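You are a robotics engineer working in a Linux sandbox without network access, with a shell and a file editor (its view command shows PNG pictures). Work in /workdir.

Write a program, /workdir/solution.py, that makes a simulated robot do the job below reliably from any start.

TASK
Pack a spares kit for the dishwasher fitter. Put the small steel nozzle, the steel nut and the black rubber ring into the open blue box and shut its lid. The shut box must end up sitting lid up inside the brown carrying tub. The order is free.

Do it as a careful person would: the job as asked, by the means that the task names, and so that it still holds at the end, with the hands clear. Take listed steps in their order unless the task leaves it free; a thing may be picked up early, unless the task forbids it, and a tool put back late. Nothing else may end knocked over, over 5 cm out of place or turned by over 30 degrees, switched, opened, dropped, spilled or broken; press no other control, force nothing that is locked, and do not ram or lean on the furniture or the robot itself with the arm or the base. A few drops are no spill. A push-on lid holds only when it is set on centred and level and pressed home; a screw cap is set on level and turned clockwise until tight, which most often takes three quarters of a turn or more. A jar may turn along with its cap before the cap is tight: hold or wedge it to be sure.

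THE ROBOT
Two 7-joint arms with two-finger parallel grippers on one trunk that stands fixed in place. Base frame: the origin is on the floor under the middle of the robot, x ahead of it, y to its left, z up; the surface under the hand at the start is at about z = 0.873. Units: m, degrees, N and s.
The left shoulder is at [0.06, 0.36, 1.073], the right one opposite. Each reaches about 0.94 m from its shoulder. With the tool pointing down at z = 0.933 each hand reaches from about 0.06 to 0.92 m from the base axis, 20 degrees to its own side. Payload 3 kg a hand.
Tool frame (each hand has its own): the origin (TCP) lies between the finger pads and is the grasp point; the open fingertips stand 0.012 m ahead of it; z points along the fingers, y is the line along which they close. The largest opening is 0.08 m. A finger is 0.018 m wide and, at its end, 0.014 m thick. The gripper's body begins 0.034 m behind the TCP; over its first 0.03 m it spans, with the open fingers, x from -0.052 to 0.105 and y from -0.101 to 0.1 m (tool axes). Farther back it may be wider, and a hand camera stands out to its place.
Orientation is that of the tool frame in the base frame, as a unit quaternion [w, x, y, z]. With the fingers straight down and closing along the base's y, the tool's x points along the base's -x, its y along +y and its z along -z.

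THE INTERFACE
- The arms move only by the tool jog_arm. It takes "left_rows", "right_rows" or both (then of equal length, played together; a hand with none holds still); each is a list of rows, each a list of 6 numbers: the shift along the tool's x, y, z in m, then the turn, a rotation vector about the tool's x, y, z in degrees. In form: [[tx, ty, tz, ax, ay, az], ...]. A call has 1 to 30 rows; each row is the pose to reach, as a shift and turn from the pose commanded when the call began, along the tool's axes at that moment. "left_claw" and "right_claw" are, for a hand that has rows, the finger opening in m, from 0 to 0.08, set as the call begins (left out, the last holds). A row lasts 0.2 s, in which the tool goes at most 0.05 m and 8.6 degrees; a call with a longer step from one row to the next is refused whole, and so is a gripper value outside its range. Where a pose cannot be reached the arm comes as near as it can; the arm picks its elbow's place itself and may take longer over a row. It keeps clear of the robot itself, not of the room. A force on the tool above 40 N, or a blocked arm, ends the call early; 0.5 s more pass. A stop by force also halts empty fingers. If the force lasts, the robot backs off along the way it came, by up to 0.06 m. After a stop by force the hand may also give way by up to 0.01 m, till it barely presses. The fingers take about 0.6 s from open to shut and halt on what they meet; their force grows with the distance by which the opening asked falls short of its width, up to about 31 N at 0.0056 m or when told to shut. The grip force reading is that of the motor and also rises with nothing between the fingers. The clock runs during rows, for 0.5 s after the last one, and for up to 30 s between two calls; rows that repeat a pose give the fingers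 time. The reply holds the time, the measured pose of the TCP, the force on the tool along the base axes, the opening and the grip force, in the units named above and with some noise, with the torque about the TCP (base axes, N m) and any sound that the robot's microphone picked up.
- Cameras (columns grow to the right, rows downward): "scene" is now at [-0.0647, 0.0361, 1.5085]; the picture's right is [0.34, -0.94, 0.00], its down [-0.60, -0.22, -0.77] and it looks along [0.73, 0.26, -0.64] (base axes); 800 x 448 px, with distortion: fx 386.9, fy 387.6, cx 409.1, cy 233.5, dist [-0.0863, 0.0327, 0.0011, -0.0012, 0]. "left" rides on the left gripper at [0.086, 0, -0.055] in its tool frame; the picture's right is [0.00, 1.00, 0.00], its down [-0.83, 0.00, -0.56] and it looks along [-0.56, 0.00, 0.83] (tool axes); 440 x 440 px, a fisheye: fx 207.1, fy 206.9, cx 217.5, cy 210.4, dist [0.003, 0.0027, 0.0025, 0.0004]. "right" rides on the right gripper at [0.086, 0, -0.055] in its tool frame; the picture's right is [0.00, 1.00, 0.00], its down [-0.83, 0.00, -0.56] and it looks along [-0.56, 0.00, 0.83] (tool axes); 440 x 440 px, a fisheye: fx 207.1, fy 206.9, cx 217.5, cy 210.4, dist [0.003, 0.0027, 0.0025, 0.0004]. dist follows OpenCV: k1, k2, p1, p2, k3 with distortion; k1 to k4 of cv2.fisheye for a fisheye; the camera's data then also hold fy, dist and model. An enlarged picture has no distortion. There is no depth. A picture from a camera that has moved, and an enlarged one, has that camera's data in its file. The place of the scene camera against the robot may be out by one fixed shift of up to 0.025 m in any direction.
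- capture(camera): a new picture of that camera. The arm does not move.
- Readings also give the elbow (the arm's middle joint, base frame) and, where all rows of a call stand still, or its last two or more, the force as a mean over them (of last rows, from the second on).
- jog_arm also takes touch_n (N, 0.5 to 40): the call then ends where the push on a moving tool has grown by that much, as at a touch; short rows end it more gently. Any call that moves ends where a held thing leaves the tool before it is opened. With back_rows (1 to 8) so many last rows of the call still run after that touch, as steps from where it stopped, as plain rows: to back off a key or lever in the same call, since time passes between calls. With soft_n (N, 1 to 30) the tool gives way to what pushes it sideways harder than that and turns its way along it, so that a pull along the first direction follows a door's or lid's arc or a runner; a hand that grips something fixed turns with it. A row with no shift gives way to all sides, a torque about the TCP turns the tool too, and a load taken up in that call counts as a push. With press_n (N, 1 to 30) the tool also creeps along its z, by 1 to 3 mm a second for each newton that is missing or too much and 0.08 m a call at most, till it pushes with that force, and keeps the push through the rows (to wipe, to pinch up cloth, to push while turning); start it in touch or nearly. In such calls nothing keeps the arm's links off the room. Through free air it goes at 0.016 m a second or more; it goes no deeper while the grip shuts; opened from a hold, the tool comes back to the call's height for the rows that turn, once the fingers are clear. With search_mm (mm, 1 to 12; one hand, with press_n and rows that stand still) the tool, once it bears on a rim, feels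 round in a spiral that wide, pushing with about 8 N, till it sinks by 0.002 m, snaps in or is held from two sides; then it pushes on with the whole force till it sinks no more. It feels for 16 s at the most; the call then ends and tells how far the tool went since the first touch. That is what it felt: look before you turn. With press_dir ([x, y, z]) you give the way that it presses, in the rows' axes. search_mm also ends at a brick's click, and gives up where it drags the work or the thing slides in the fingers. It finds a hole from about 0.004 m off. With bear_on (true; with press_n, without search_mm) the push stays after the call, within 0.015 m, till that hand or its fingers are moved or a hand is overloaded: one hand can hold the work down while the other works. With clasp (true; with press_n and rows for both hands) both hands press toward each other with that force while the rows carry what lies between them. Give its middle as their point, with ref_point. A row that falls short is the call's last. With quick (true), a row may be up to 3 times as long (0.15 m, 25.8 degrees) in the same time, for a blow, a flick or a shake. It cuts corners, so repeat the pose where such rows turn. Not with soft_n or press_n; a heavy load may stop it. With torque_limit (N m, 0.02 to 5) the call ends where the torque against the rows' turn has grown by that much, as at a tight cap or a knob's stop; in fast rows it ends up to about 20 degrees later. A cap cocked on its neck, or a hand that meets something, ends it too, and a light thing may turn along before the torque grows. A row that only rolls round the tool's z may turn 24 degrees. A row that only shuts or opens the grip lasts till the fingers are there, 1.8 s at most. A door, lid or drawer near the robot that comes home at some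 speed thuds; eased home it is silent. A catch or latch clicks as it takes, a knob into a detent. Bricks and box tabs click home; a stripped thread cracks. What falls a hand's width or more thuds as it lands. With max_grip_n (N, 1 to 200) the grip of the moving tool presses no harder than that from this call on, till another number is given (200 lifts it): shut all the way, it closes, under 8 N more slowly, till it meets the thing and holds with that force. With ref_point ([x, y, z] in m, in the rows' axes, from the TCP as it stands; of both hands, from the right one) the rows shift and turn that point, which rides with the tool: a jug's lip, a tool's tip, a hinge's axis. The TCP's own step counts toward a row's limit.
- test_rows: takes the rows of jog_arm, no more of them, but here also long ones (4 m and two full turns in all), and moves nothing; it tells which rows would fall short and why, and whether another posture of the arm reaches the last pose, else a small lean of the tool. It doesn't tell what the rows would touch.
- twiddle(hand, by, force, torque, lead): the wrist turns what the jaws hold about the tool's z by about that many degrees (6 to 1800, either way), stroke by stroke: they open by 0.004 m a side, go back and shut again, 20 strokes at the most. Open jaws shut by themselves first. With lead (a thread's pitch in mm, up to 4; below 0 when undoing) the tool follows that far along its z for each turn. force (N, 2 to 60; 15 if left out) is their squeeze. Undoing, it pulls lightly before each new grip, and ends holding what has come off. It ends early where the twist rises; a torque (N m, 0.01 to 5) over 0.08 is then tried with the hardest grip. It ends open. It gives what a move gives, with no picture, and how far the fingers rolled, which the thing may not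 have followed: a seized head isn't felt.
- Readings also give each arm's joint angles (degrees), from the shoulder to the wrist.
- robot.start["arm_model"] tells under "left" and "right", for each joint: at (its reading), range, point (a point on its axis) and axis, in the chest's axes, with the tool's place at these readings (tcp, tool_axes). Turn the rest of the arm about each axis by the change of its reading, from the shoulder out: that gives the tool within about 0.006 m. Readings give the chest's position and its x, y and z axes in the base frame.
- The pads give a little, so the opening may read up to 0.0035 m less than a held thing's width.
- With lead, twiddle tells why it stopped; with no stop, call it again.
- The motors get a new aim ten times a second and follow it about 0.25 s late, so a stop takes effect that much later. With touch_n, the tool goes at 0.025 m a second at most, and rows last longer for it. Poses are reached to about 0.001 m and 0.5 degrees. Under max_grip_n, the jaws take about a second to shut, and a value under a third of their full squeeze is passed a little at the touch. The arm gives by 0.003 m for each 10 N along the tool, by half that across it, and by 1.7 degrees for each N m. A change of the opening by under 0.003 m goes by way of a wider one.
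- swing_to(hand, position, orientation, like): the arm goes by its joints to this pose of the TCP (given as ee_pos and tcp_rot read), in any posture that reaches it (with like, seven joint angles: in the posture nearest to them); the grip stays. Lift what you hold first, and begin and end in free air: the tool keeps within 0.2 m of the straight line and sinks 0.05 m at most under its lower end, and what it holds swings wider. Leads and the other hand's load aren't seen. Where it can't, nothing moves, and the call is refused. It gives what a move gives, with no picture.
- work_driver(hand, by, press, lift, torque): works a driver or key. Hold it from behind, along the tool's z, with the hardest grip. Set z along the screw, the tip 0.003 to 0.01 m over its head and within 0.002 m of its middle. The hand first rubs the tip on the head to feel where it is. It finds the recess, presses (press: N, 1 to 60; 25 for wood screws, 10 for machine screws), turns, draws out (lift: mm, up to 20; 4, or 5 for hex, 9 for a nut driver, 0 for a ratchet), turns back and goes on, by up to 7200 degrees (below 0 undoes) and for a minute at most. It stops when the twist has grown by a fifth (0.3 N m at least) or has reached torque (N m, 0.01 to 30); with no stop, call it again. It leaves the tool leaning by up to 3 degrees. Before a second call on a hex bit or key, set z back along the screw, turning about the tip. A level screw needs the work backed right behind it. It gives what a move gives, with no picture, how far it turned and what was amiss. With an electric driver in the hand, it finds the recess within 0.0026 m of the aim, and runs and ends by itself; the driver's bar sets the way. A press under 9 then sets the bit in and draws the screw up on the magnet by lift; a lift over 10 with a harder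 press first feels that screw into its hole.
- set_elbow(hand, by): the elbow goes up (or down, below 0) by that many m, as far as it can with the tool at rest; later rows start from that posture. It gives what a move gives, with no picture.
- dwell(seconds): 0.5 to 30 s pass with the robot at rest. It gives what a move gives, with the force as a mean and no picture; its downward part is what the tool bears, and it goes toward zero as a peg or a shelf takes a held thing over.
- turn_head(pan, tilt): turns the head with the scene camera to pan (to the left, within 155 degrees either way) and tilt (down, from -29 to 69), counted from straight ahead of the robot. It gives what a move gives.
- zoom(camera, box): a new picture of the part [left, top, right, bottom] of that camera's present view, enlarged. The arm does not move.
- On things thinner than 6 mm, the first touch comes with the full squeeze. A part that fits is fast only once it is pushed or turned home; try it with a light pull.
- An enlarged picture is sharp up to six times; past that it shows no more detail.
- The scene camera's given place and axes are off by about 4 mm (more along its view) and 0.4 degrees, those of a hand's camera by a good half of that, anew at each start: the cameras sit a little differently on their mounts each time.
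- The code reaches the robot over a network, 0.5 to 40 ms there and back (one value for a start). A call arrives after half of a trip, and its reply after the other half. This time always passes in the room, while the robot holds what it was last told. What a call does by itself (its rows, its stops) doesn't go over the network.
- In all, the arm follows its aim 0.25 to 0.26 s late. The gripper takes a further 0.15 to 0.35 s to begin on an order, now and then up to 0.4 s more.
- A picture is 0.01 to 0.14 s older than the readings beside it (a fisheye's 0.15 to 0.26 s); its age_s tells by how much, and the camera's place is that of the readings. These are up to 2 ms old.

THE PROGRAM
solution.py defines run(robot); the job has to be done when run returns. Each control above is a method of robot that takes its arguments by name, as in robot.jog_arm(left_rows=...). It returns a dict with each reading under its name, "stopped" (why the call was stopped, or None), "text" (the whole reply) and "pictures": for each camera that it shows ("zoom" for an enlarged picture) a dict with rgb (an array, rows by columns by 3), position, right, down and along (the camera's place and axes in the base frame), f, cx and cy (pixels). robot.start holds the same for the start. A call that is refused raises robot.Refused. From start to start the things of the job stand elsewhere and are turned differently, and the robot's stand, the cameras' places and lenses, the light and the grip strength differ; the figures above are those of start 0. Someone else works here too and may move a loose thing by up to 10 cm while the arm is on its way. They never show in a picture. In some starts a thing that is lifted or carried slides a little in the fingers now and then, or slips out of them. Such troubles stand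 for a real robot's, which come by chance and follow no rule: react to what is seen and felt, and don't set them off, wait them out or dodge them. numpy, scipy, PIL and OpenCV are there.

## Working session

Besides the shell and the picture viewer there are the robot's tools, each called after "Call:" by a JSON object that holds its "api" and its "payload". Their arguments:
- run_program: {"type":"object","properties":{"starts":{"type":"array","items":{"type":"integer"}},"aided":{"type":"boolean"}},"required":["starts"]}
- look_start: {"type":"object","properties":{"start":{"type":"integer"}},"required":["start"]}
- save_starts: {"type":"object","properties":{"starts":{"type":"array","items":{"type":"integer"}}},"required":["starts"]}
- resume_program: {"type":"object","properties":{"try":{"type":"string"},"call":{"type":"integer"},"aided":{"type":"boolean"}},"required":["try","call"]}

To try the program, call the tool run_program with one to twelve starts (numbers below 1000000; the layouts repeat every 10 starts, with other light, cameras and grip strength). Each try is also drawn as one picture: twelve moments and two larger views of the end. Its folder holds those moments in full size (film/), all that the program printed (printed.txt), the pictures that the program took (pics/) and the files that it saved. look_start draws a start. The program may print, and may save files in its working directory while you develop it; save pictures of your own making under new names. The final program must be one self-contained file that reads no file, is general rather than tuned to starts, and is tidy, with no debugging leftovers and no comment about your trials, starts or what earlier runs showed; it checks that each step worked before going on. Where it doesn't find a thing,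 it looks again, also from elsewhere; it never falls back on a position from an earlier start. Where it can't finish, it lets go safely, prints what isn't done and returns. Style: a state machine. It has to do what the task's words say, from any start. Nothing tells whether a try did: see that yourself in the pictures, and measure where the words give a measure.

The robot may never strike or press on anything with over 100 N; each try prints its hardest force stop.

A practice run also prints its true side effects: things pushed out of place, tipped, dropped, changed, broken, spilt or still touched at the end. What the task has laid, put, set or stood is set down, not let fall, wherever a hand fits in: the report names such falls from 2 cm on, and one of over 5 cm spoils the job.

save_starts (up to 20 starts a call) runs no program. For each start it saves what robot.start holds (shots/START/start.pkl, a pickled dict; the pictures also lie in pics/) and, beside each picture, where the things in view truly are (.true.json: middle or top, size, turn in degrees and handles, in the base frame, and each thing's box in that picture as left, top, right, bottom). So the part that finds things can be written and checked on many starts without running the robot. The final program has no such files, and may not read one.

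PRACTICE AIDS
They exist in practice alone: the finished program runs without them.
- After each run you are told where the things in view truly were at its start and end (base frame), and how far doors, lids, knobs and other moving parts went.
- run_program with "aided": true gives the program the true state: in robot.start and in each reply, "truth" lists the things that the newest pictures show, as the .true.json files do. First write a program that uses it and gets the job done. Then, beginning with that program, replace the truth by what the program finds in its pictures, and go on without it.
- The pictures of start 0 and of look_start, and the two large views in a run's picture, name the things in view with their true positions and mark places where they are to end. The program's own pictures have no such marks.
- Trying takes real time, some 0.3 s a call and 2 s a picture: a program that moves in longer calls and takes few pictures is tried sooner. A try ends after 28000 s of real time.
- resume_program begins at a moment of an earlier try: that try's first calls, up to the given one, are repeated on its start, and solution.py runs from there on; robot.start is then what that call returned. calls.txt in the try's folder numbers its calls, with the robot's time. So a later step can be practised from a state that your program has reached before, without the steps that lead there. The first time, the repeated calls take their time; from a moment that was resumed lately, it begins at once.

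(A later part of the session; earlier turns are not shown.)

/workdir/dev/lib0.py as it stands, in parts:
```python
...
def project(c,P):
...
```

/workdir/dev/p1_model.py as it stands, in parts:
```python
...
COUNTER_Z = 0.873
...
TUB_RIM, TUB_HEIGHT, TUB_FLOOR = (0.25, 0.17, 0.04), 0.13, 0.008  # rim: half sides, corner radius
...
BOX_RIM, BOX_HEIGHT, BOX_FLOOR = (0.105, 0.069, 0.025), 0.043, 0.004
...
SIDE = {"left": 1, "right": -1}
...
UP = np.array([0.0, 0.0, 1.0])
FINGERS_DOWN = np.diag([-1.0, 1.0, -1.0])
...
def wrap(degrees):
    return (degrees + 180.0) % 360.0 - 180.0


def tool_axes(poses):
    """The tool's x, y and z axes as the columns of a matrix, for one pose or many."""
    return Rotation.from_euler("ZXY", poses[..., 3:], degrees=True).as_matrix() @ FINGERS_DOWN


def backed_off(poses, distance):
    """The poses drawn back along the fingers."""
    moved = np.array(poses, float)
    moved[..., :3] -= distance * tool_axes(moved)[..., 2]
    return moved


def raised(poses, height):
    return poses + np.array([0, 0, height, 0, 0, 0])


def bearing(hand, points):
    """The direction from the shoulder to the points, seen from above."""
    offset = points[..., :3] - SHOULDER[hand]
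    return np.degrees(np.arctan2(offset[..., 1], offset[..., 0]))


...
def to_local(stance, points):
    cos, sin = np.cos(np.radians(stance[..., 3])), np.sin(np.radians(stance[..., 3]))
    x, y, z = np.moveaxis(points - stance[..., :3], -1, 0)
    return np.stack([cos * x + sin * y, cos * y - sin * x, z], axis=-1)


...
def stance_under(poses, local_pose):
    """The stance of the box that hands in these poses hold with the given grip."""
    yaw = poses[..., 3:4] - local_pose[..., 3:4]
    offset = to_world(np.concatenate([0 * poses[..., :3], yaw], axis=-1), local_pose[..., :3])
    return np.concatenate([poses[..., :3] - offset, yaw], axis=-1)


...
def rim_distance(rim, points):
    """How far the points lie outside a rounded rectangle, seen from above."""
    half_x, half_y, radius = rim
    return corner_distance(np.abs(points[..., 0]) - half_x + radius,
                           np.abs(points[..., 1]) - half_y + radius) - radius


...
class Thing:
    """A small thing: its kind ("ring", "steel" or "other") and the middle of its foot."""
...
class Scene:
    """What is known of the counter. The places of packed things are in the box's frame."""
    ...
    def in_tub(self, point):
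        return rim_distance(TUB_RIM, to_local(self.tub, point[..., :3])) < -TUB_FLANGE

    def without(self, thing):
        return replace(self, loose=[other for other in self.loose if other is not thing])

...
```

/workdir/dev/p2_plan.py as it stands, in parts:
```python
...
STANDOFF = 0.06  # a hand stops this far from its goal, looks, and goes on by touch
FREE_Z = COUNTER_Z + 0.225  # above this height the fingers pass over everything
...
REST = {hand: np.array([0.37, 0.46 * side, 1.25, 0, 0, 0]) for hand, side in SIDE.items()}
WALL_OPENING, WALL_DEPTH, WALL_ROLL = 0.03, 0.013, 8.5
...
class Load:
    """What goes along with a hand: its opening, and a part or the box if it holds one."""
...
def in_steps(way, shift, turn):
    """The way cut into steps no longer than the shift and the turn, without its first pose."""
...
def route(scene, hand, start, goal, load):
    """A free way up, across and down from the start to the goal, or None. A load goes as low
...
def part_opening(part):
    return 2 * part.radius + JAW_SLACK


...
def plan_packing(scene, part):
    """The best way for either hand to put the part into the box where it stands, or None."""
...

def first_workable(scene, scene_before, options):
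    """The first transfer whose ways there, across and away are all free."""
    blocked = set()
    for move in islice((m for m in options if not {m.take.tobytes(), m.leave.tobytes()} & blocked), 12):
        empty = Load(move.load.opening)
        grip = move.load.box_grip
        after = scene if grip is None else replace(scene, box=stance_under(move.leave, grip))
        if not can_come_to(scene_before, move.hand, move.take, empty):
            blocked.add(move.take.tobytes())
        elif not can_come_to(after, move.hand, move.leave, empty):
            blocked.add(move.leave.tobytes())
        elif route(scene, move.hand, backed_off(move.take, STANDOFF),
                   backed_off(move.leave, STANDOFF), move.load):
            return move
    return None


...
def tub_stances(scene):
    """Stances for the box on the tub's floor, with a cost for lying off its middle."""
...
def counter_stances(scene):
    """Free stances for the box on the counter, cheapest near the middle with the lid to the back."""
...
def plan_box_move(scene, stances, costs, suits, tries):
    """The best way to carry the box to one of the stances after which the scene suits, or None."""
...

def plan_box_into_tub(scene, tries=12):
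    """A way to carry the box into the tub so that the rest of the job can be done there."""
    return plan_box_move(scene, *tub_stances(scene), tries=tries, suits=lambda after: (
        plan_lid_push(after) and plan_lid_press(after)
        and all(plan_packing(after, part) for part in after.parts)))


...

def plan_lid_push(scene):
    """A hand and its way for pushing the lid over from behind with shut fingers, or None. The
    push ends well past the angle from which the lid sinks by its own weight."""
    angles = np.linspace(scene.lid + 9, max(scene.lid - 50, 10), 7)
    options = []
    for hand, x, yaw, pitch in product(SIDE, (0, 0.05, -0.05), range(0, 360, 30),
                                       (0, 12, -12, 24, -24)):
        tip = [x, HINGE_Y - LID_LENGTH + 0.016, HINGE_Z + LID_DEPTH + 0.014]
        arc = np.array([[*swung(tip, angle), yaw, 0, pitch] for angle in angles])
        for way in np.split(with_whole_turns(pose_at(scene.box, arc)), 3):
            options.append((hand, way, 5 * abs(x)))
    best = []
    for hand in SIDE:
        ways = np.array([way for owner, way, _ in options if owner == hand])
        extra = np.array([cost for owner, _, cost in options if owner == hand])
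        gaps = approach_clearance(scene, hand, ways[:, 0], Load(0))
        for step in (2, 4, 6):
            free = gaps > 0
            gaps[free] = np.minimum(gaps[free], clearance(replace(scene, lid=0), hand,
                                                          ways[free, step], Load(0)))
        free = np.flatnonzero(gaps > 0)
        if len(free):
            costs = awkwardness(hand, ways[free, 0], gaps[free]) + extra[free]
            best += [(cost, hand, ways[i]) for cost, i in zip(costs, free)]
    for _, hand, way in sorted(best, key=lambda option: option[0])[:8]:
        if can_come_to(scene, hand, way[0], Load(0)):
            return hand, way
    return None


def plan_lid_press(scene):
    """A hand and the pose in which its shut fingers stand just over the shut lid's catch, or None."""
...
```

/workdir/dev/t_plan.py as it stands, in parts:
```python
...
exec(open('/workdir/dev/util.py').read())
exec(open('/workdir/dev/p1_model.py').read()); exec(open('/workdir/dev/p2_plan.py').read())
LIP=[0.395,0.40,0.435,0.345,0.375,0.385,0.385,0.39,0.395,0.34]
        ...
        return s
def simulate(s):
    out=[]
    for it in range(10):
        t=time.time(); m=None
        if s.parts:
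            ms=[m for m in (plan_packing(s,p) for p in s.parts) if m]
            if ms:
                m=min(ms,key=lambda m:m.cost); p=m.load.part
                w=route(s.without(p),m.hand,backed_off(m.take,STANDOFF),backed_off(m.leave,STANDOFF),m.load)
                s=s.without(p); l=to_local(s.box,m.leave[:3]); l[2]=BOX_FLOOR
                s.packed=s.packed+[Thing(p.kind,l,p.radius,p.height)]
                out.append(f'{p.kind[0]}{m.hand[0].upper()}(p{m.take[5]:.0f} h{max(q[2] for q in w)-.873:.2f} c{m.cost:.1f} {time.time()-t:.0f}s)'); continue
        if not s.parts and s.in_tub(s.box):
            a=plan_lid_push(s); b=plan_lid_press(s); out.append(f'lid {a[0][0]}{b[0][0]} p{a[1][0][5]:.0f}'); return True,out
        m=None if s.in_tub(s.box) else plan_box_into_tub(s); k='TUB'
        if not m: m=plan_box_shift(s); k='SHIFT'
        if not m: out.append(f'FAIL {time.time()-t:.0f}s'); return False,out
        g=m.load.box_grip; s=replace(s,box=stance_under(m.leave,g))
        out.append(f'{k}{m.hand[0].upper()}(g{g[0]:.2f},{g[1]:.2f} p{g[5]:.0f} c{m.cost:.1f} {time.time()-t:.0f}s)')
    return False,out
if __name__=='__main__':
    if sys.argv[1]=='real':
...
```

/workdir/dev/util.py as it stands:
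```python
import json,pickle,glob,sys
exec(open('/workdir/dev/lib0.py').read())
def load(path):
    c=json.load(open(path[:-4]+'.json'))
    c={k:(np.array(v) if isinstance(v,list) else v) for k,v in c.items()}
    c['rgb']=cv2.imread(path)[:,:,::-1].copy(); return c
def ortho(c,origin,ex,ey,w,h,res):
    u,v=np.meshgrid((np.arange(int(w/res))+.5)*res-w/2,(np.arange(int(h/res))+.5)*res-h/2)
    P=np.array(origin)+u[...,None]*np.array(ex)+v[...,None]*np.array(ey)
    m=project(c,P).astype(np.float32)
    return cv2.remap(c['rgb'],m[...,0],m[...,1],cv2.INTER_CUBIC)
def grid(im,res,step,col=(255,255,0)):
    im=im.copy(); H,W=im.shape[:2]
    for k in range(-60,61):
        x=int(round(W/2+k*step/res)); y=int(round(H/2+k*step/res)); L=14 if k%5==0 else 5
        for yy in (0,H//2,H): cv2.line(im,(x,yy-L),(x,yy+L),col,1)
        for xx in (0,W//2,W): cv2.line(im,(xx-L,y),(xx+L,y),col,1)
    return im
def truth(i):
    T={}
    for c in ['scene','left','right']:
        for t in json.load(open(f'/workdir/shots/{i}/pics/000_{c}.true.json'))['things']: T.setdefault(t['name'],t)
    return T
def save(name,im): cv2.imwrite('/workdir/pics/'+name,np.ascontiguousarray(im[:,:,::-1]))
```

```bash
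cd /workdir; python3 - <<'EOF'
s=open('dev/p2_plan.py').read()
s=s.replace('''def first_workable(''','''def after_packing(scene, move):
    part = move.load.part
    place = to_local(scene.box, move.leave[:3]) * [1, 1, 0] + BOX_FLOOR * UP
    return replace(scene.without(part), packed=scene.packed + [replace(part, place=place)])


def plan_all_packing(scene):
    """The first of a row of moves that pack all parts into the box where it stands, or None.
    The widest part goes first where it can, while the box has most room."""
    for part in sorted(scene.parts, key=lambda part: -part.radius):
        move = plan_packing(scene, part)
        if move is None:
            return None
        if len(scene.parts) == 1 or plan_all_packing(after_packing(scene, move)):
            return move
    return None


def plan_any_packing(scene):
    return next(filter(None, (plan_packing(scene, part) for part in scene.parts)), None)


def first_workable(''')
a=s.index('def plan_box_into_tub'); b=s.index('def plan_lid_push')
s=s[:a]+'''def plan_box_into_tub(scene, tries=10):
    """A way to carry the box into the tub so that the rest of the job can be done there."""
    def suits(after):
        return ((not after.parts or plan_all_packing(after))
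                and plan_lid_push(after) and plan_lid_press(after))

    return plan_box_move(scene, *tub_stances(scene), suits, tries)


def plan_next_move(scene):
    """The next transfer of a part or of the box, with as few moves of the box as will do."""
    def shift_until(suits):
        return plan_box_move(scene, *counter_stances(scene), suits, 20)

    if not scene.parts:
        return plan_box_into_tub(scene) or shift_until(lambda after: plan_box_into_tub(after, 3))
    return (plan_all_packing(scene) or plan_box_into_tub(scene) or shift_until(plan_all_packing)
            or plan_any_packing(scene) or shift_until(plan_any_packing))


'''+s[b:]
open('dev/p2_plan.py','w').write(s)
s=open('dev/t_plan.py').read()
a=s.index('def simulate'); b=s.index("if __name__")
s=s[:a]+'''def simulate(s):
    out=[]
    for it in range(10):
        t=time.time()
        if not s.parts and s.in_tub(s.box):
            a=plan_lid_push(s); b=plan_lid_press(s); out.append(f'lid {a[0][0]}{b[0][0]} p{a[1][0][5]:.0f}'); return True,out
        m=plan_next_move(s)
        if not m: out.append(f'FAIL {time.time()-t:.0f}s'); return False,out
        if m.load.part:
            p=m.load.part
            w=route(s.without(p),m.hand,backed_off(m.take,STANDOFF),backed_off(m.leave,STANDOFF),m.load)
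            s=after_packing(s,m)
            out.append(f'{p.kind[0]}{m.hand[0].upper()}(p{m.take[5]:.0f} h{max(q[2] for q in w)-.873:.2f} c{m.cost:.1f} {time.time()-t:.0f}s)'); continue
        g=m.load.box_grip; s=replace(s,box=stance_under(m.leave,g)); k='TUB' if s.in_tub(s.box) else 'SHIFT'
        out.append(f'{k}{m.hand[0].upper()}(g{g[0]:.2f},{g[1]:.2f} p{g[5]:.0f} c{m.cost:.1f} {time.time()-t:.0f}s)')
    return False,out
'''+s[b:]
open('dev/t_plan.py','w').write(s)
EOF
cat > dev/p4_job0.py <<'EOF'
import pickle
class Interrupted(Exception):
    pass

class Arms:
    def __init__(self, robot):
        self.robot = robot
        self.state = dict(robot.start)
        self.log = [('start', {}, robot.start)]
        self.T = {}
        self.note(robot.start)
    def note(self, r):
        for t in r.get('truth', []):
            old = self.T.get(t['name'])
            if old and np.linalg.norm(np.array(old['centre']) - t['centre']) > 0.008 and 'lid' not in t['name']:
                print('      moved', t['name'], old['centre'], '->', t['centre'], t.get('yaw'), 'tilt', t.get('tilt'))
            self.T[t['name']] = t
    def call(self, name, **k):
        r = getattr(self.robot, name)(**k)
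        self.state.update(r); self.log.append((name, k, r))
        if name == 'jog_arm':
            h = 'left' if 'left_rows' in k else 'right'
            ex = {a: str(b)[:90] for a, b in r.items() if a not in self.robot.start and 'allow' not in a and 'stop' not in a}
            print(len(self.log) - 1, r['t'], h, r[h + '_ee_pos'], 'F', r[h + '_contact_force'], 'w', r[h + '_grip_width'], r[h + '_finger_force'], 'q', [round(x) for x in r[h + '_joint angles']], (r['stopped'] or '')[:140], ex or '')
        self.note(r)
        return r
    def pose(self, hand):
        w, x, y, z = self.state[hand + "_tcp_rot"]
        angles = Rotation.from_matrix(Rotation.from_quat([x, y, z, w]).as_matrix() @ FINGERS_DOWN).as_euler("ZXY", degrees=True)
        pose = np.r_[self.state[hand + "_ee_pos"], angles]
        guess = bearing(hand, pose) + SIDE[hand] * self.state[hand + "_joint angles"][6]
        pose[3] = guess + wrap(pose[3] - guess)
        return pose
    def play(self, hand, steps, claw=None, **options):
        for first in range(0, len(steps), 30):
            now = self.pose(hand); axes = tool_axes(now); chunk = np.array(steps[first:first + 30])
            rows = np.hstack([(chunk[:, :3] - now[:3]) @ axes, Rotation.from_matrix(axes.T @ tool_axes(chunk)).as_rotvec(degrees=True)])
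            if claw is not None: options[hand + "_claw"] = float(claw)
            reply = self.call("jog_arm", **{hand + "_rows": rows.tolist()}, **options)
            if reply["stopped"]: return reply["stopped"]
        return None
    def follow(self, hand, way, claw=None):
        steps = []
        way = [self.pose(hand), *way]
        for a, b in zip(way, way[1:]):
            if np.abs(a - b).max() > 1e-4:
                steps += [*in_steps([a, b], 0.04 if min(a[2], b[2]) >= FREE_Z - 0.005 else 0.025, 7.0), b]
        s = self.play(hand, steps + [way[-1]], claw)
        if s: raise Interrupted(s)
    def feel(self, hand, goal, step=0.005, touch=4):
        return self.play(hand, in_steps([self.pose(hand), goal], step, 3.0), touch_n=touch)
    def jaws(self, hand, opening, force=200, rows=4):
        self.play(hand, [self.pose(hand)] * rows, opening, max_grip_n=force)
    def zoom(self, hand, P, half):
        c = self.call('capture', camera=hand)['pictures'][hand]
        u, v = np.clip(project(c, P), half, 440 - half)
        self.call('zoom', camera=hand, box=[int(u - half), int(v - half), int(u + half), int(v + half)])

DIM={'rinse nozzle':('steel',0.012,0.024),'wash arm nut':('steel',0.015,0.017),'drain seal':('ring',0.026,0.009),'levelling foot':('other',0.022,0.043)}
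def true_scene(a):
    T = a.T
    st = lambda n: np.array([*T[n]['centre'][:2], T[n]['foot_top_z'][0], T[n]['yaw']])
    lips = {0.65:0.395,0.634:0.40,0.666:0.435,0.555:0.345,0.547:0.375,0.585:0.385,0.655:0.385,0.625:0.39,0.69:0.395,0.537:0.34}
    if not hasattr(a,'lip'): a.lip = lips[min(lips, key=lambda k: abs(k - T['clearing tub']['centre'][0]))]
    s = Scene(a.lip, st('clearing tub'), st('lunch box'), T['lunch box lid']['now'])
    for n, (k, r, h) in DIM.items():
        if n not in T: continue
        p = np.array([*T[n]['centre'][:2], T[n]['foot_top_z'][0]]); l = to_local(s.box, p)
        if rim_distance(BOX_RIM, l) < 0: s.packed.append(Thing(k, l, r, h))
        else:
            p[2] = COUNTER_Z + (TUB_FLOOR if s.in_tub(p) else 0); s.loose.append(Thing(k, p, r, h))
    return s

def run(robot):
    a = Arms(robot)
    try: job(a)
    finally: pickle.dump(a.log, open('log.pkl', 'wb'))

def job(a):
    def go(hand, goal, load, scene, claw=None):
        other = 'left' if hand == 'right' else 'right'
        if np.linalg.norm(a.pose(other)[:3] - REST[other][:3]) > 0.02:
            a.follow(other, route(scene, other, a.pose(other), REST[other], Load(a.state[other + '_grip_width'])))
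        way = route(scene, hand, a.pose(hand), goal, load)
        if way is None: raise Interrupted('no route')
        a.follow(hand, way, claw)
    a.follow('left', [np.array([0.42, 0.17, 1.28, 0, 0, 0])]); a.follow('right', [np.array([0.42, -0.3, 1.28, 0, 0, 0])])
    for h in SIDE:
        c = a.call('capture', camera=h)['pictures'][h]
        for P in ([0.5, -0.05, 0.88], [0.5, -0.4, 0.88], [0.75, -0.05, 0.88], [0.75, -0.4, 0.88]):
            if h == 'left' and P[1] < -0.2: continue
            u, v = np.clip(project(c, P), 75, 365)
            a.call('zoom', camera=h, box=[int(u - 75), int(v - 75), int(u + 75), int(v + 75)])
    for it in range(14):
        try:
            s = true_scene(a)
            if not s.parts and s.in_tub(s.box): break
            m = plan_next_move(s)
            if not m: print('NO PLAN'); return
            h = m.hand; part = m.load.part
            print('==', 'part ' + part.kind if part else 'box', h, m.take.round(3), m.leave.round(3))
            opening = part_opening(part) if part else WALL_OPENING
            go(h, backed_off(m.take, STANDOFF), Load(opening), s, opening)
            a.zoom(h, m.take[:3], 70 if part else 130)
            s2 = true_scene(a)
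            if np.abs(s2.box - s.box)[:2].max() > 0.004 or (part and min(np.linalg.norm(p.place - part.place) for p in s2.parts) > 0.003): print('REPLAN'); continue
            a.follow(h, [backed_off(m.take, 0.03)])
            if a.feel(h, backed_off(m.take, 0.003)) : raise Interrupted('touched')
            a.feel(h, m.take, 0.001)
            a.jaws(h, 0, 9 if part and part.kind == 'ring' else 200, 5)
            if a.state[h + '_grip_width'] < 0.0015: raise Interrupted('empty')
            a.follow(h, [backed_off(m.take, STANDOFF)])
            a.call('capture', camera=h)
            s1 = s.without(part) if part else s
            go(h, backed_off(m.leave, STANDOFF), m.load, s1)
            a.call('capture', camera=h)
            if not part: print('   carried', a.T['lunch box'])
            a.follow(h, [backed_off(m.leave, 0.025)])
            a.feel(h, backed_off(m.leave, -0.004), 0.003, 4)
            a.jaws(h, m.load.opening + (0.006 if part else 0))
            a.follow(h, [backed_off(m.leave, STANDOFF)])
            a.call('capture', camera=h)
        except Interrupted as e:
            print('INTERRUPTED', e)
            a.call('capture', camera=h); a.call('dwell', seconds=1)
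            a.follow(h, [backed_off(a.pose(h), 0.03)], 0.05)
            p = a.pose(h); p[2] = max(p[2], FREE_Z); a.follow(h, [p])
            a.call('capture', camera=h); a.call('capture', camera='scene')
            print('   now', [(t['name'], t['centre'], t.get('tilt'), t.get('now')) for t in a.T.values()])
    s = true_scene(a)
    if s.lid > 20:
        h, way = plan_lid_push(s)
        go(h, backed_off(way[0], STANDOFF), Load(0), s, 0)
        a.call('capture', camera=h)
        a.follow(h, [backed_off(way[0], 0.03)]); a.feel(h, way[0])
        a.play(h, in_steps([a.pose(h), *way[1:]], 0.01, 3), None)
        a.call('capture', camera=h)
    s = true_scene(a)
    h, pose = plan_lid_press(s)
    go(h, backed_off(pose, STANDOFF), Load(0), s, 0)
    a.call('capture', camera=h)
    a.follow(h, [backed_off(pose, 0.01)]); a.feel(h, raised(pose, -0.02), 0.002, 8)
    a.follow(h, [backed_off(pose, STANDOFF)])
    go(h, REST[h], Load(0), s)
    a.call('capture', camera='left')
EOF
sed -n '/^def project/,/^def zoom_at/p' dev/lib0.py | head -n -1 > dev/proj0.py
cat dev/p1_model.py dev/p2_plan.py dev/proj0.py dev/p4_job0.py > solution.py
export OMP_NUM_THREADS=1 OPENBLAS_NUM_THREADS=1; timeout 570 python3 dev/t_plan.py real
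```

```text
0 TUBL(g-0.00,-0.07 p0 c0.8 3s) rL(p0 h0.23 c2.1 1s) sL(p0 h0.23 c2.6 1s) sL(p-12 h0.19 c4.8 0s) lid ll p12
1 SHIFTR(g-0.03,-0.07 p0 c2.0 2s) rR(p0 h0.08 c3.4 0s) sR(p0 h0.08 c1.3 0s) sR(p0 h0.08 c2.7 0s) TUBL(g0.03,-0.07 p0 c2.0 1s) lid ll p0
2 rR(p0 h0.08 c1.4 0s) sR(p0 h0.08 c1.3 0s) sL(p0 h0.08 c2.4 0s) TUBL(g0.00,-0.07 p0 c0.6 1s) lid ll p-12
3 TUBR(g-0.00,-0.07 p0 c2.8 2s) rR(p0 h0.19 c2.5 0s) sL(p0 h0.19 c1.6 0s) sL(p0 h0.19 c4.0 0s) lid ll p-12
4 TUBR(g0.00,-0.07 p0 c2.8 9s) rR(p0 h0.19 c1.9 1s) sR(p-12 h0.19 c3.3 1s) sR(p0 h0.19 c3.7 0s) lid ll p-12
5 SHIFTR(g0.10,0.01 p-12 c3.8 5s) rR(p0 h0.08 c1.5 1s) sR(p0 h0.08 c1.3 1s) sR(p0 h0.08 c2.5 0s) TUBL(g-0.00,-0.07 p0 c0.5 2s) lid ll p-12
6 TUBR(g0.00,-0.07 p0 c0.8 3s) rR(p0 h0.19 c1.9 1s) sR(p0 h0.19 c2.7 1s) sL(p0 h0.19 c3.0 0s) lid ll p-12
7 rR(p0 h0.19 c2.1 1s) sR(p0 h0.08 c1.6 1s) sR(p0 h0.08 c2.8 0s) TUBL(g0.10,0.02 p-12 c2.3 1s) lid rl p0
8 SHIFTR(g0.00,-0.07 p0 c2.3 6s) rR(p0 h0.08 c1.5 1s) sR(p0 h0.08 c1.3 0s) sR(p0 h0.08 c2.6 0s) TUBR(g0.00,-0.07 p0 c0.5 1s) lid ll p-12
9 rR(p0 h0.08 c1.7 1s) sR(p-24 h0.11 c6.0 1s) sR(p0 h0.08 c2.5 0s) TUBL(g-0.05,-0.07 p0 c1.3 2s) lid rl p-12
```

Call:
{"api": "run_program", "payload": {"starts": [0,1,2], "aided": true}}

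```text
start 0: the program ran to its end; ended at 162 s after 94 calls; force stops 0; side effects: none; picture: runs/010_start0/film.png
truly, at the start (base frame, m): rinse nozzle middle [0.512, 0.023, 0.885], turned 102.0 degrees; lunch box middle [0.647, -0.067, 0.894], turned 114.0 degrees; wash arm nut middle [0.416, -0.21, 0.881], turned -173.0 degrees; drain seal middle [0.445, -0.27, 0.876], turned 76.0 degrees; clearing tub middle [0.65, 0.35, 0.938], turned -86.0 degrees; lunch box lid middle [0.545, -0.112, 0.983], turned to 105.0 degrees (shut 0.0, open 105.0)
truly, at the end (base frame, m): rinse nozzle middle [0.682, 0.347, 0.894], turned -39.0 degrees; lunch box middle [0.652, 0.349, 0.899], turned -176.0 degrees; clearing tub middle [0.65, 0.35, 0.938], turned -86.0 degrees; lunch box lid middle [0.652, 0.352, 0.945], turned to -0.0 degrees (shut 0.0, open 105.0)
truly, parts that move: lunch box lid turns from 0 (shut) to 105 (open) degrees: 105 at the start, -0 to 105 on the way, -0 at the end
force': '[-0.01, -0.34, -0.5]', 'right_mean force': '[-0.13, -0.08, 0.2]'}
      moved rinse nozzle [0.685, 0.359, 0.953] -> [0.685, 0.354, 0.919] -38.0 tilt 1
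78 133.3 left [0.6809, 0.3473, 0.8968] F [-0.3, 0.2, 1.0] w 0.0207 31.1 q [19, 29, -22, 106, 27, 54, -130] stopped in row 10 (left hand): the force on the tool changed by as much as was asked; the commanded pose now lies on the row's line, as far  
      moved rinse nozzle [0.685, 0.354, 0.919] -> [0.681, 0.347, 0.894] -38.0 tilt 0
79 134.8 left [0.6809, 0.3474, 0.8968] F [0.2, -0.2, -0.3] w 0.0304 0.0 q [19, 29, -22, 106, 27, 54, -130]  {'left_mean force': '[-0.01, -0.01, 0.03]', 'right_mean force': '[-0.19, -0.16, 0.09]'}
80 136.4 left [0.6853, 0.3607, 0.9556] F [-0.3, 0.4, 0.5] w 0.0304 0.0 q [18, 25, -23, 103, 24, 61, -128]  {'left_mean force': '[0.08, 0.22, 0.3]', 'right_mean force': '[-0.05, -0.07, -0.06]'}
82 140.7 left [0.6641, 0.1842, 1.0783] F [0.0, -0.6, -0.4] w 0.0 22.2 q [40, 18, -24, 95, -4, 73, -67]  {'left_mean force': '[-0.17, 0.34, -0.26]', 'right_mean force': '[0.1, -0.17, -0.06]'}
84 142.1 left [0.6621, 0.1882, 1.0505] F [0.6, -0.4, 0.0] w 0.0 22.8 q [39, 18, -23, 98, -4, 69, -67]  {'left_mean force': '[0.07, -0.22, -0.49]', 'right_mean force': '[-0.02, -0.39, 0.43]'}
85 144.0 left [0.6609, 0.1944, 1.0204] F [0.0, -0.9, 0.4] w 0.0 22.7 q [39, 19, -23, 102, -4, 65, -67]  
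86 148.2 left [0.6542, 0.3194, 1.0451] F [0.5, 0.1, 0.9] w 0.0 22.4 q [32, 12, -26, 109, -7, 63, -77]  {'heard': 'click'}
88 153.0 left [0.647, 0.3949, 1.0256] F [0.1, 0.0, 0.0] w 0.0 22.3 q [30, 11, -35, 113, 8, 58, -35]  {'left_mean force': '[0.29, -0.03, -0.44]', 'right_mean force': '[-0.05, 0.06, -0.16]'}
90 154.4 left [0.647, 0.3961, 0.9743] F [0.6, -0.3, -0.2] w 0.0 22.6 q [28, 16, -33, 116, 11, 51, -37]  {'left_mean force': '[0.49, 0.27, -0.02]', 'right_mean force': '[0.22, -0.24, -0.16]'}
91 156.8 left [0.6493, 0.3938, 0.9648] F [-0.2, -0.4, 0.6] w 0.0 22.6 q [28, 17, -32, 116, 12, 50, -37] stopped in row 9 (left hand): the force on the tool changed by as much as was asked; the commanded pose now lies on the row's line, as far a 
92 158.3 left [0.6477, 0.3951, 1.0269] F [-0.1, 0.1, -0.4] w 0.0 23.3 q [28, 11, -33, 113, 7, 58, -34]  {'left_mean force': '[-0.09, -0.19, 0.2]', 'right_mean force': '[-0.11, 0.04, -0.19]'}
93 162.3 left [0.3691, 0.461, 1.2498] F [0.1, 0.5, -0.4] w 0.0 22.5 q [18, -46, -22, 129, -16, 95, 0]  {'left_mean force': '[-0.66, -0.29, -0.11]', 'right_mean force': '[0.11, 0.15, -0.14]'}

start 1: the program ran to its end; ended at 266 s after 190 calls; force stops 0; side effects: seal is still touched; picture: runs/010_start1/film.png
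truly, at the start (base frame, m): rinse nozzle middle [0.554, -0.099, 0.885], turned -155.0 degrees; lunch box middle [0.744, -0.11, 0.894], turned 53.0 degrees; wash arm nut middle [0.556, -0.351, 0.881], turned -78.0 degrees; drain seal middle [0.748, -0.417, 0.876], turned -98.0 degrees; clearing tub middle [0.634, 0.369, 0.938], turned 179.0 degrees; lunch box lid middle [0.655, -0.043, 0.983], turned to 105.0 degrees (shut 0.0, open 105.0)
truly, at the end (base frame, m): rinse nozzle middle [0.554, -0.099, 0.885], turned -155.0 degrees; lunch box middle [0.621, 0.001, 0.894], turned -30.0 degrees; wash arm nut middle [0.559, -0.351, 0.881], turned -71.0 degrees; drain seal middle [0.368, -0.46, 1.241], turned -120.0 degrees; clearing tub middle [0.634, 0.369, 0.938], turned 179.0 degrees; lunch box lid middle [0.62, -0.002, 0.94], turned to -0.0 degrees (shut 0.0, open 105.0)
truly, parts that move: lunch box lid turns from 0 (shut) to 105 (open) degrees: 105 at the start, -0 to 105 on the way, -0 at the end
1.2496] F [0.4, 0.1, -0.2] w 0.031 0.0 q [-7, -42, -8, 130, -5, 91, -13]  {'left_mean force': '[0.28, 0.19, 0.19]', 'right_mean force': '[-0.63, -0.18, 0.68]'}
      moved drain seal [0.555, -0.348, 1.087] -> [0.369, -0.461, 1.239] -120.0 tilt 0
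177 238.3 left [0.7049, 0.146, 1.0741] F [1.4, 0.8, -0.5] w 0.0 19.4 q [33, 27, -23, 82, 22, 78, -114]  {'left_mean force': '[0.34, 0.03, -0.2]', 'right_mean force': '[0.04, -0.02, -0.25]'}
179 239.7 left [0.7019, 0.1406, 1.0444] F [-0.2, -0.5, -0.7] w 0.0 18.8 q [33, 28, -22, 85, 23, 73, -114]  {'left_mean force': '[-0.1, -0.19, 0.0]', 'right_mean force': '[0.12, -0.25, 0.17]'}
180 241.4 left [0.6984, 0.1361, 1.0158] F [0.5, -0.2, -0.5] w 0.0 19.1 q [33, 29, -21, 88, 23, 70, -114]  
181 245.5 left [0.6356, 0.0272, 1.0393] F [-0.2, -0.1, 0.9] w 0.0 19.1 q [44, 24, -20, 92, 21, 68, -103]  {'heard': 'click'}
183 251.1 left [0.3702, 0.4628, 1.2471] F [0.2, 1.3, -0.4] w 0.0 18.7 q [12, -44, -20, 130, -13, 93, -3]  {'left_mean force': '[-0.58, 0.58, 0.21]', 'right_mean force': '[0.0, -0.13, -0.11]'}
184 256.0 right [0.6008, -0.0393, 1.021] F [0.8, 0.2, 0.3] w 0.0311 23.8 q [18, 17, 14, 104, -5, 60, -26]  {'left_mean force': '[0.13, -0.04, 0.16]', 'right_mean force': '[0.31, -0.06, -0.15]'}
      moved drain seal [0.369, -0.46, 1.239] -> [0.6, -0.039, 1.011] -60.0 tilt 0
186 257.4 right [0.5979, -0.038, 0.9721] F [-0.3, -0.4, 0.7] w 0.0311 24.3 q [18, 20, 14, 108, -6, 53, -26]  {'left_mean force': '[-0.14, 0.36, 0.12]', 'right_mean force': '[-0.06, 0.06, 0.08]'}
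      moved drain seal [0.6, -0.039, 1.011] -> [0.598, -0.038, 0.962] -60.0 tilt 0
187 259.8 right [0.5995, -0.0377, 0.9612] F [0.7, -0.6, 1.1] w 0.0311 24.3 q [18, 21, 14, 108, -7, 52, -24] stopped in row 9 (right hand): the force on the tool changed by as much as was asked; the commanded pose now lies on the row's line, as far  
      moved drain seal [0.598, -0.038, 0.962] -> [0.599, -0.038, 0.951] -60.0 tilt 0
188 261.3 right [0.599, -0.0384, 1.0211] F [0.2, 0.5, 0.3] w 0.0311 24.2 q [17, 17, 15, 104, -4, 60, -26]  {'left_mean force': '[0.1, -0.1, 0.05]', 'right_mean force': '[-0.21, -0.19, 0.57]'}
      moved drain seal [0.599, -0.038, 0.951] -> [0.599, -0.038, 1.011] -60.0 tilt 1
189 266.2 right [0.3679, -0.46, 1.2511] F [0.0, -0.2, -1.1] w 0.0311 23.6 q [-7, -42, -7, 130, -5, 92, -12]  {'left_mean force': '[-0.21, -0.2, -0.12]', 'right_mean force': '[-0.56, -0.54, 0.05]'}
      moved drain seal [0.599, -0.038, 1.011] -> [0.368, -0.46, 1.241] -120.0 tilt 0

start 2: the program ran to its end; ended at 144 s after 89 calls; force stops 0; side effects: none; picture: runs/010_start2/film.png
truly, at the start (base frame, m): rinse nozzle middle [0.47, 0.05, 0.885], turned -171.0 degrees; lunch box middle [0.718, -0.005, 0.894], turned -68.0 degrees; wash arm nut middle [0.538, -0.097, 0.881], turned 72.0 degrees; drain seal middle [0.632, -0.299, 0.876], turned 143.0 degrees; clearing tub middle [0.666, 0.424, 0.938], turned -74.0 degrees; lunch box lid middle [0.821, 0.037, 0.983], turned to 105.0 degrees (shut 0.0, open 105.0)
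truly, at the end (base frame, m): rinse nozzle middle [0.626, 0.418, 0.894], turned -78.0 degrees; lunch box middle [0.666, 0.425, 0.899], turned 16.0 degrees; wash arm nut middle [0.614, 0.387, 0.89], turned 153.0 degrees; drain seal middle [0.707, 0.426, 0.885], turned -131.0 degrees; clearing tub middle [0.666, 0.424, 0.938], turned -74.0 degrees; lunch box lid middle [0.667, 0.422, 0.945], turned to -0.0 degrees (shut 0.0, open 105.0)
truly, parts that move: lunch box lid turns from 0 (shut) to 105 (open) degrees: 105 at the start, -0 to 105 on the way, -0 at the end
7 q [3, 25, -2, 108, -10, 50, 24] stopped in row 10 (left hand): the force on the tool changed by as much as was asked; the commanded pose now lies on the row's line, as far  
      moved rinse nozzle [0.628, 0.414, 0.921] -> [0.626, 0.418, 0.894] -78.0 tilt 0
      moved lunch box [0.668, 0.421, 0.927] -> [0.666, 0.425, 0.9] 16.0 tilt 0
      moved wash arm nut [0.615, 0.383, 0.918] -> [0.614, 0.387, 0.891] 153.0 tilt 0
      moved drain seal [0.709, 0.422, 0.913] -> [0.707, 0.426, 0.886] -131.0 tilt 0
74 115.0 left [0.6835, 0.3615, 0.9087] F [0.6, 0.0, -0.4] w 0.0299 0.0 q [3, 25, -2, 108, -10, 50, 24]  {'left_mean force': '[0.06, 0.16, -0.2]', 'right_mean force': '[0.04, -0.02, -0.11]'}
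75 116.5 left [0.6866, 0.3526, 0.9706] F [0.1, -0.4, 0.3] w 0.0299 0.1 q [4, 21, -1, 105, -9, 57, 24]  {'left_mean force': '[-0.01, -0.1, 0.42]', 'right_mean force': '[0.08, -0.09, 0.16]'}
77 122.3 left [0.6192, 0.5865, 1.0785] F [-0.2, 0.0, 0.0] w 0.0 16.7 q [-19, 11, -7, 104, 14, 69, -105]  {'left_mean force': '[0.2, 0.15, -0.42]', 'right_mean force': '[0.23, -0.28, -0.17]'}
79 123.7 left [0.6216, 0.581, 1.0496] F [-0.6, 1.4, -0.3] w 0.0 16.6 q [-18, 12, -7, 107, 15, 64, -106]  {'left_mean force': '[0.39, -0.02, 0.05]', 'right_mean force': '[0.06, 0.05, 0.57]'}
80 125.6 left [0.6233, 0.5736, 1.0202] F [0.1, -0.6, 0.3] w 0.0 16.4 q [-18, 13, -6, 109, 15, 60, -106]  
81 129.7 left [0.6571, 0.4544, 1.0444] F [-0.2, 0.8, 0.9] w 0.0 16.5 q [-11, 11, -2, 109, 14, 60, -93]  {'heard': 'click'}
83 134.5 left [0.6749, 0.3957, 1.0263] F [1.4, -0.4, -0.6] w 0.0 16.2 q [-1, 14, -2, 107, 1, 59, -18]  {'left_mean force': '[0.13, 0.05, -0.19]', 'right_mean force': '[0.05, -0.13, -0.16]'}
85 135.8 left [0.6743, 0.3956, 0.9767] F [-0.1, 0.9, 1.1] w 0.0 16.9 q [-1, 17, -2, 110, 1, 53, -18]  {'left_mean force': '[0.17, 0.23, -0.39]', 'right_mean force': '[-0.05, -0.27, 0.02]'}
86 138.3 left [0.674, 0.3961, 0.9648] F [-0.6, -0.2, -0.2] w 0.0 16.3 q [-1, 18, -2, 111, 1, 52, -18] stopped in row 10 (left hand): the force on the tool changed by as much as was asked; the commanded pose now lies on the row's line, as far  
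87 139.8 left [0.6735, 0.396, 1.0266] F [0.2, -0.1, 0.5] w 0.0 16.4 q [-1, 14, -2, 108, 1, 59, -17]  {'left_mean force': '[-0.19, -0.17, 0.52]', 'right_mean force': '[0.02, 0.2, -0.08]'}
88 143.7 left [0.3701, 0.4599, 1.2508] F [0.1, -0.7, -0.3] w 0.0 16.4 q [-8, -41, -6, 129, -4, 92, -13]  {'left_mean force': '[-0.65, -0.22, 0.06]', 'right_mean force': '[-0.08, -0.1, 0.23]'}
```

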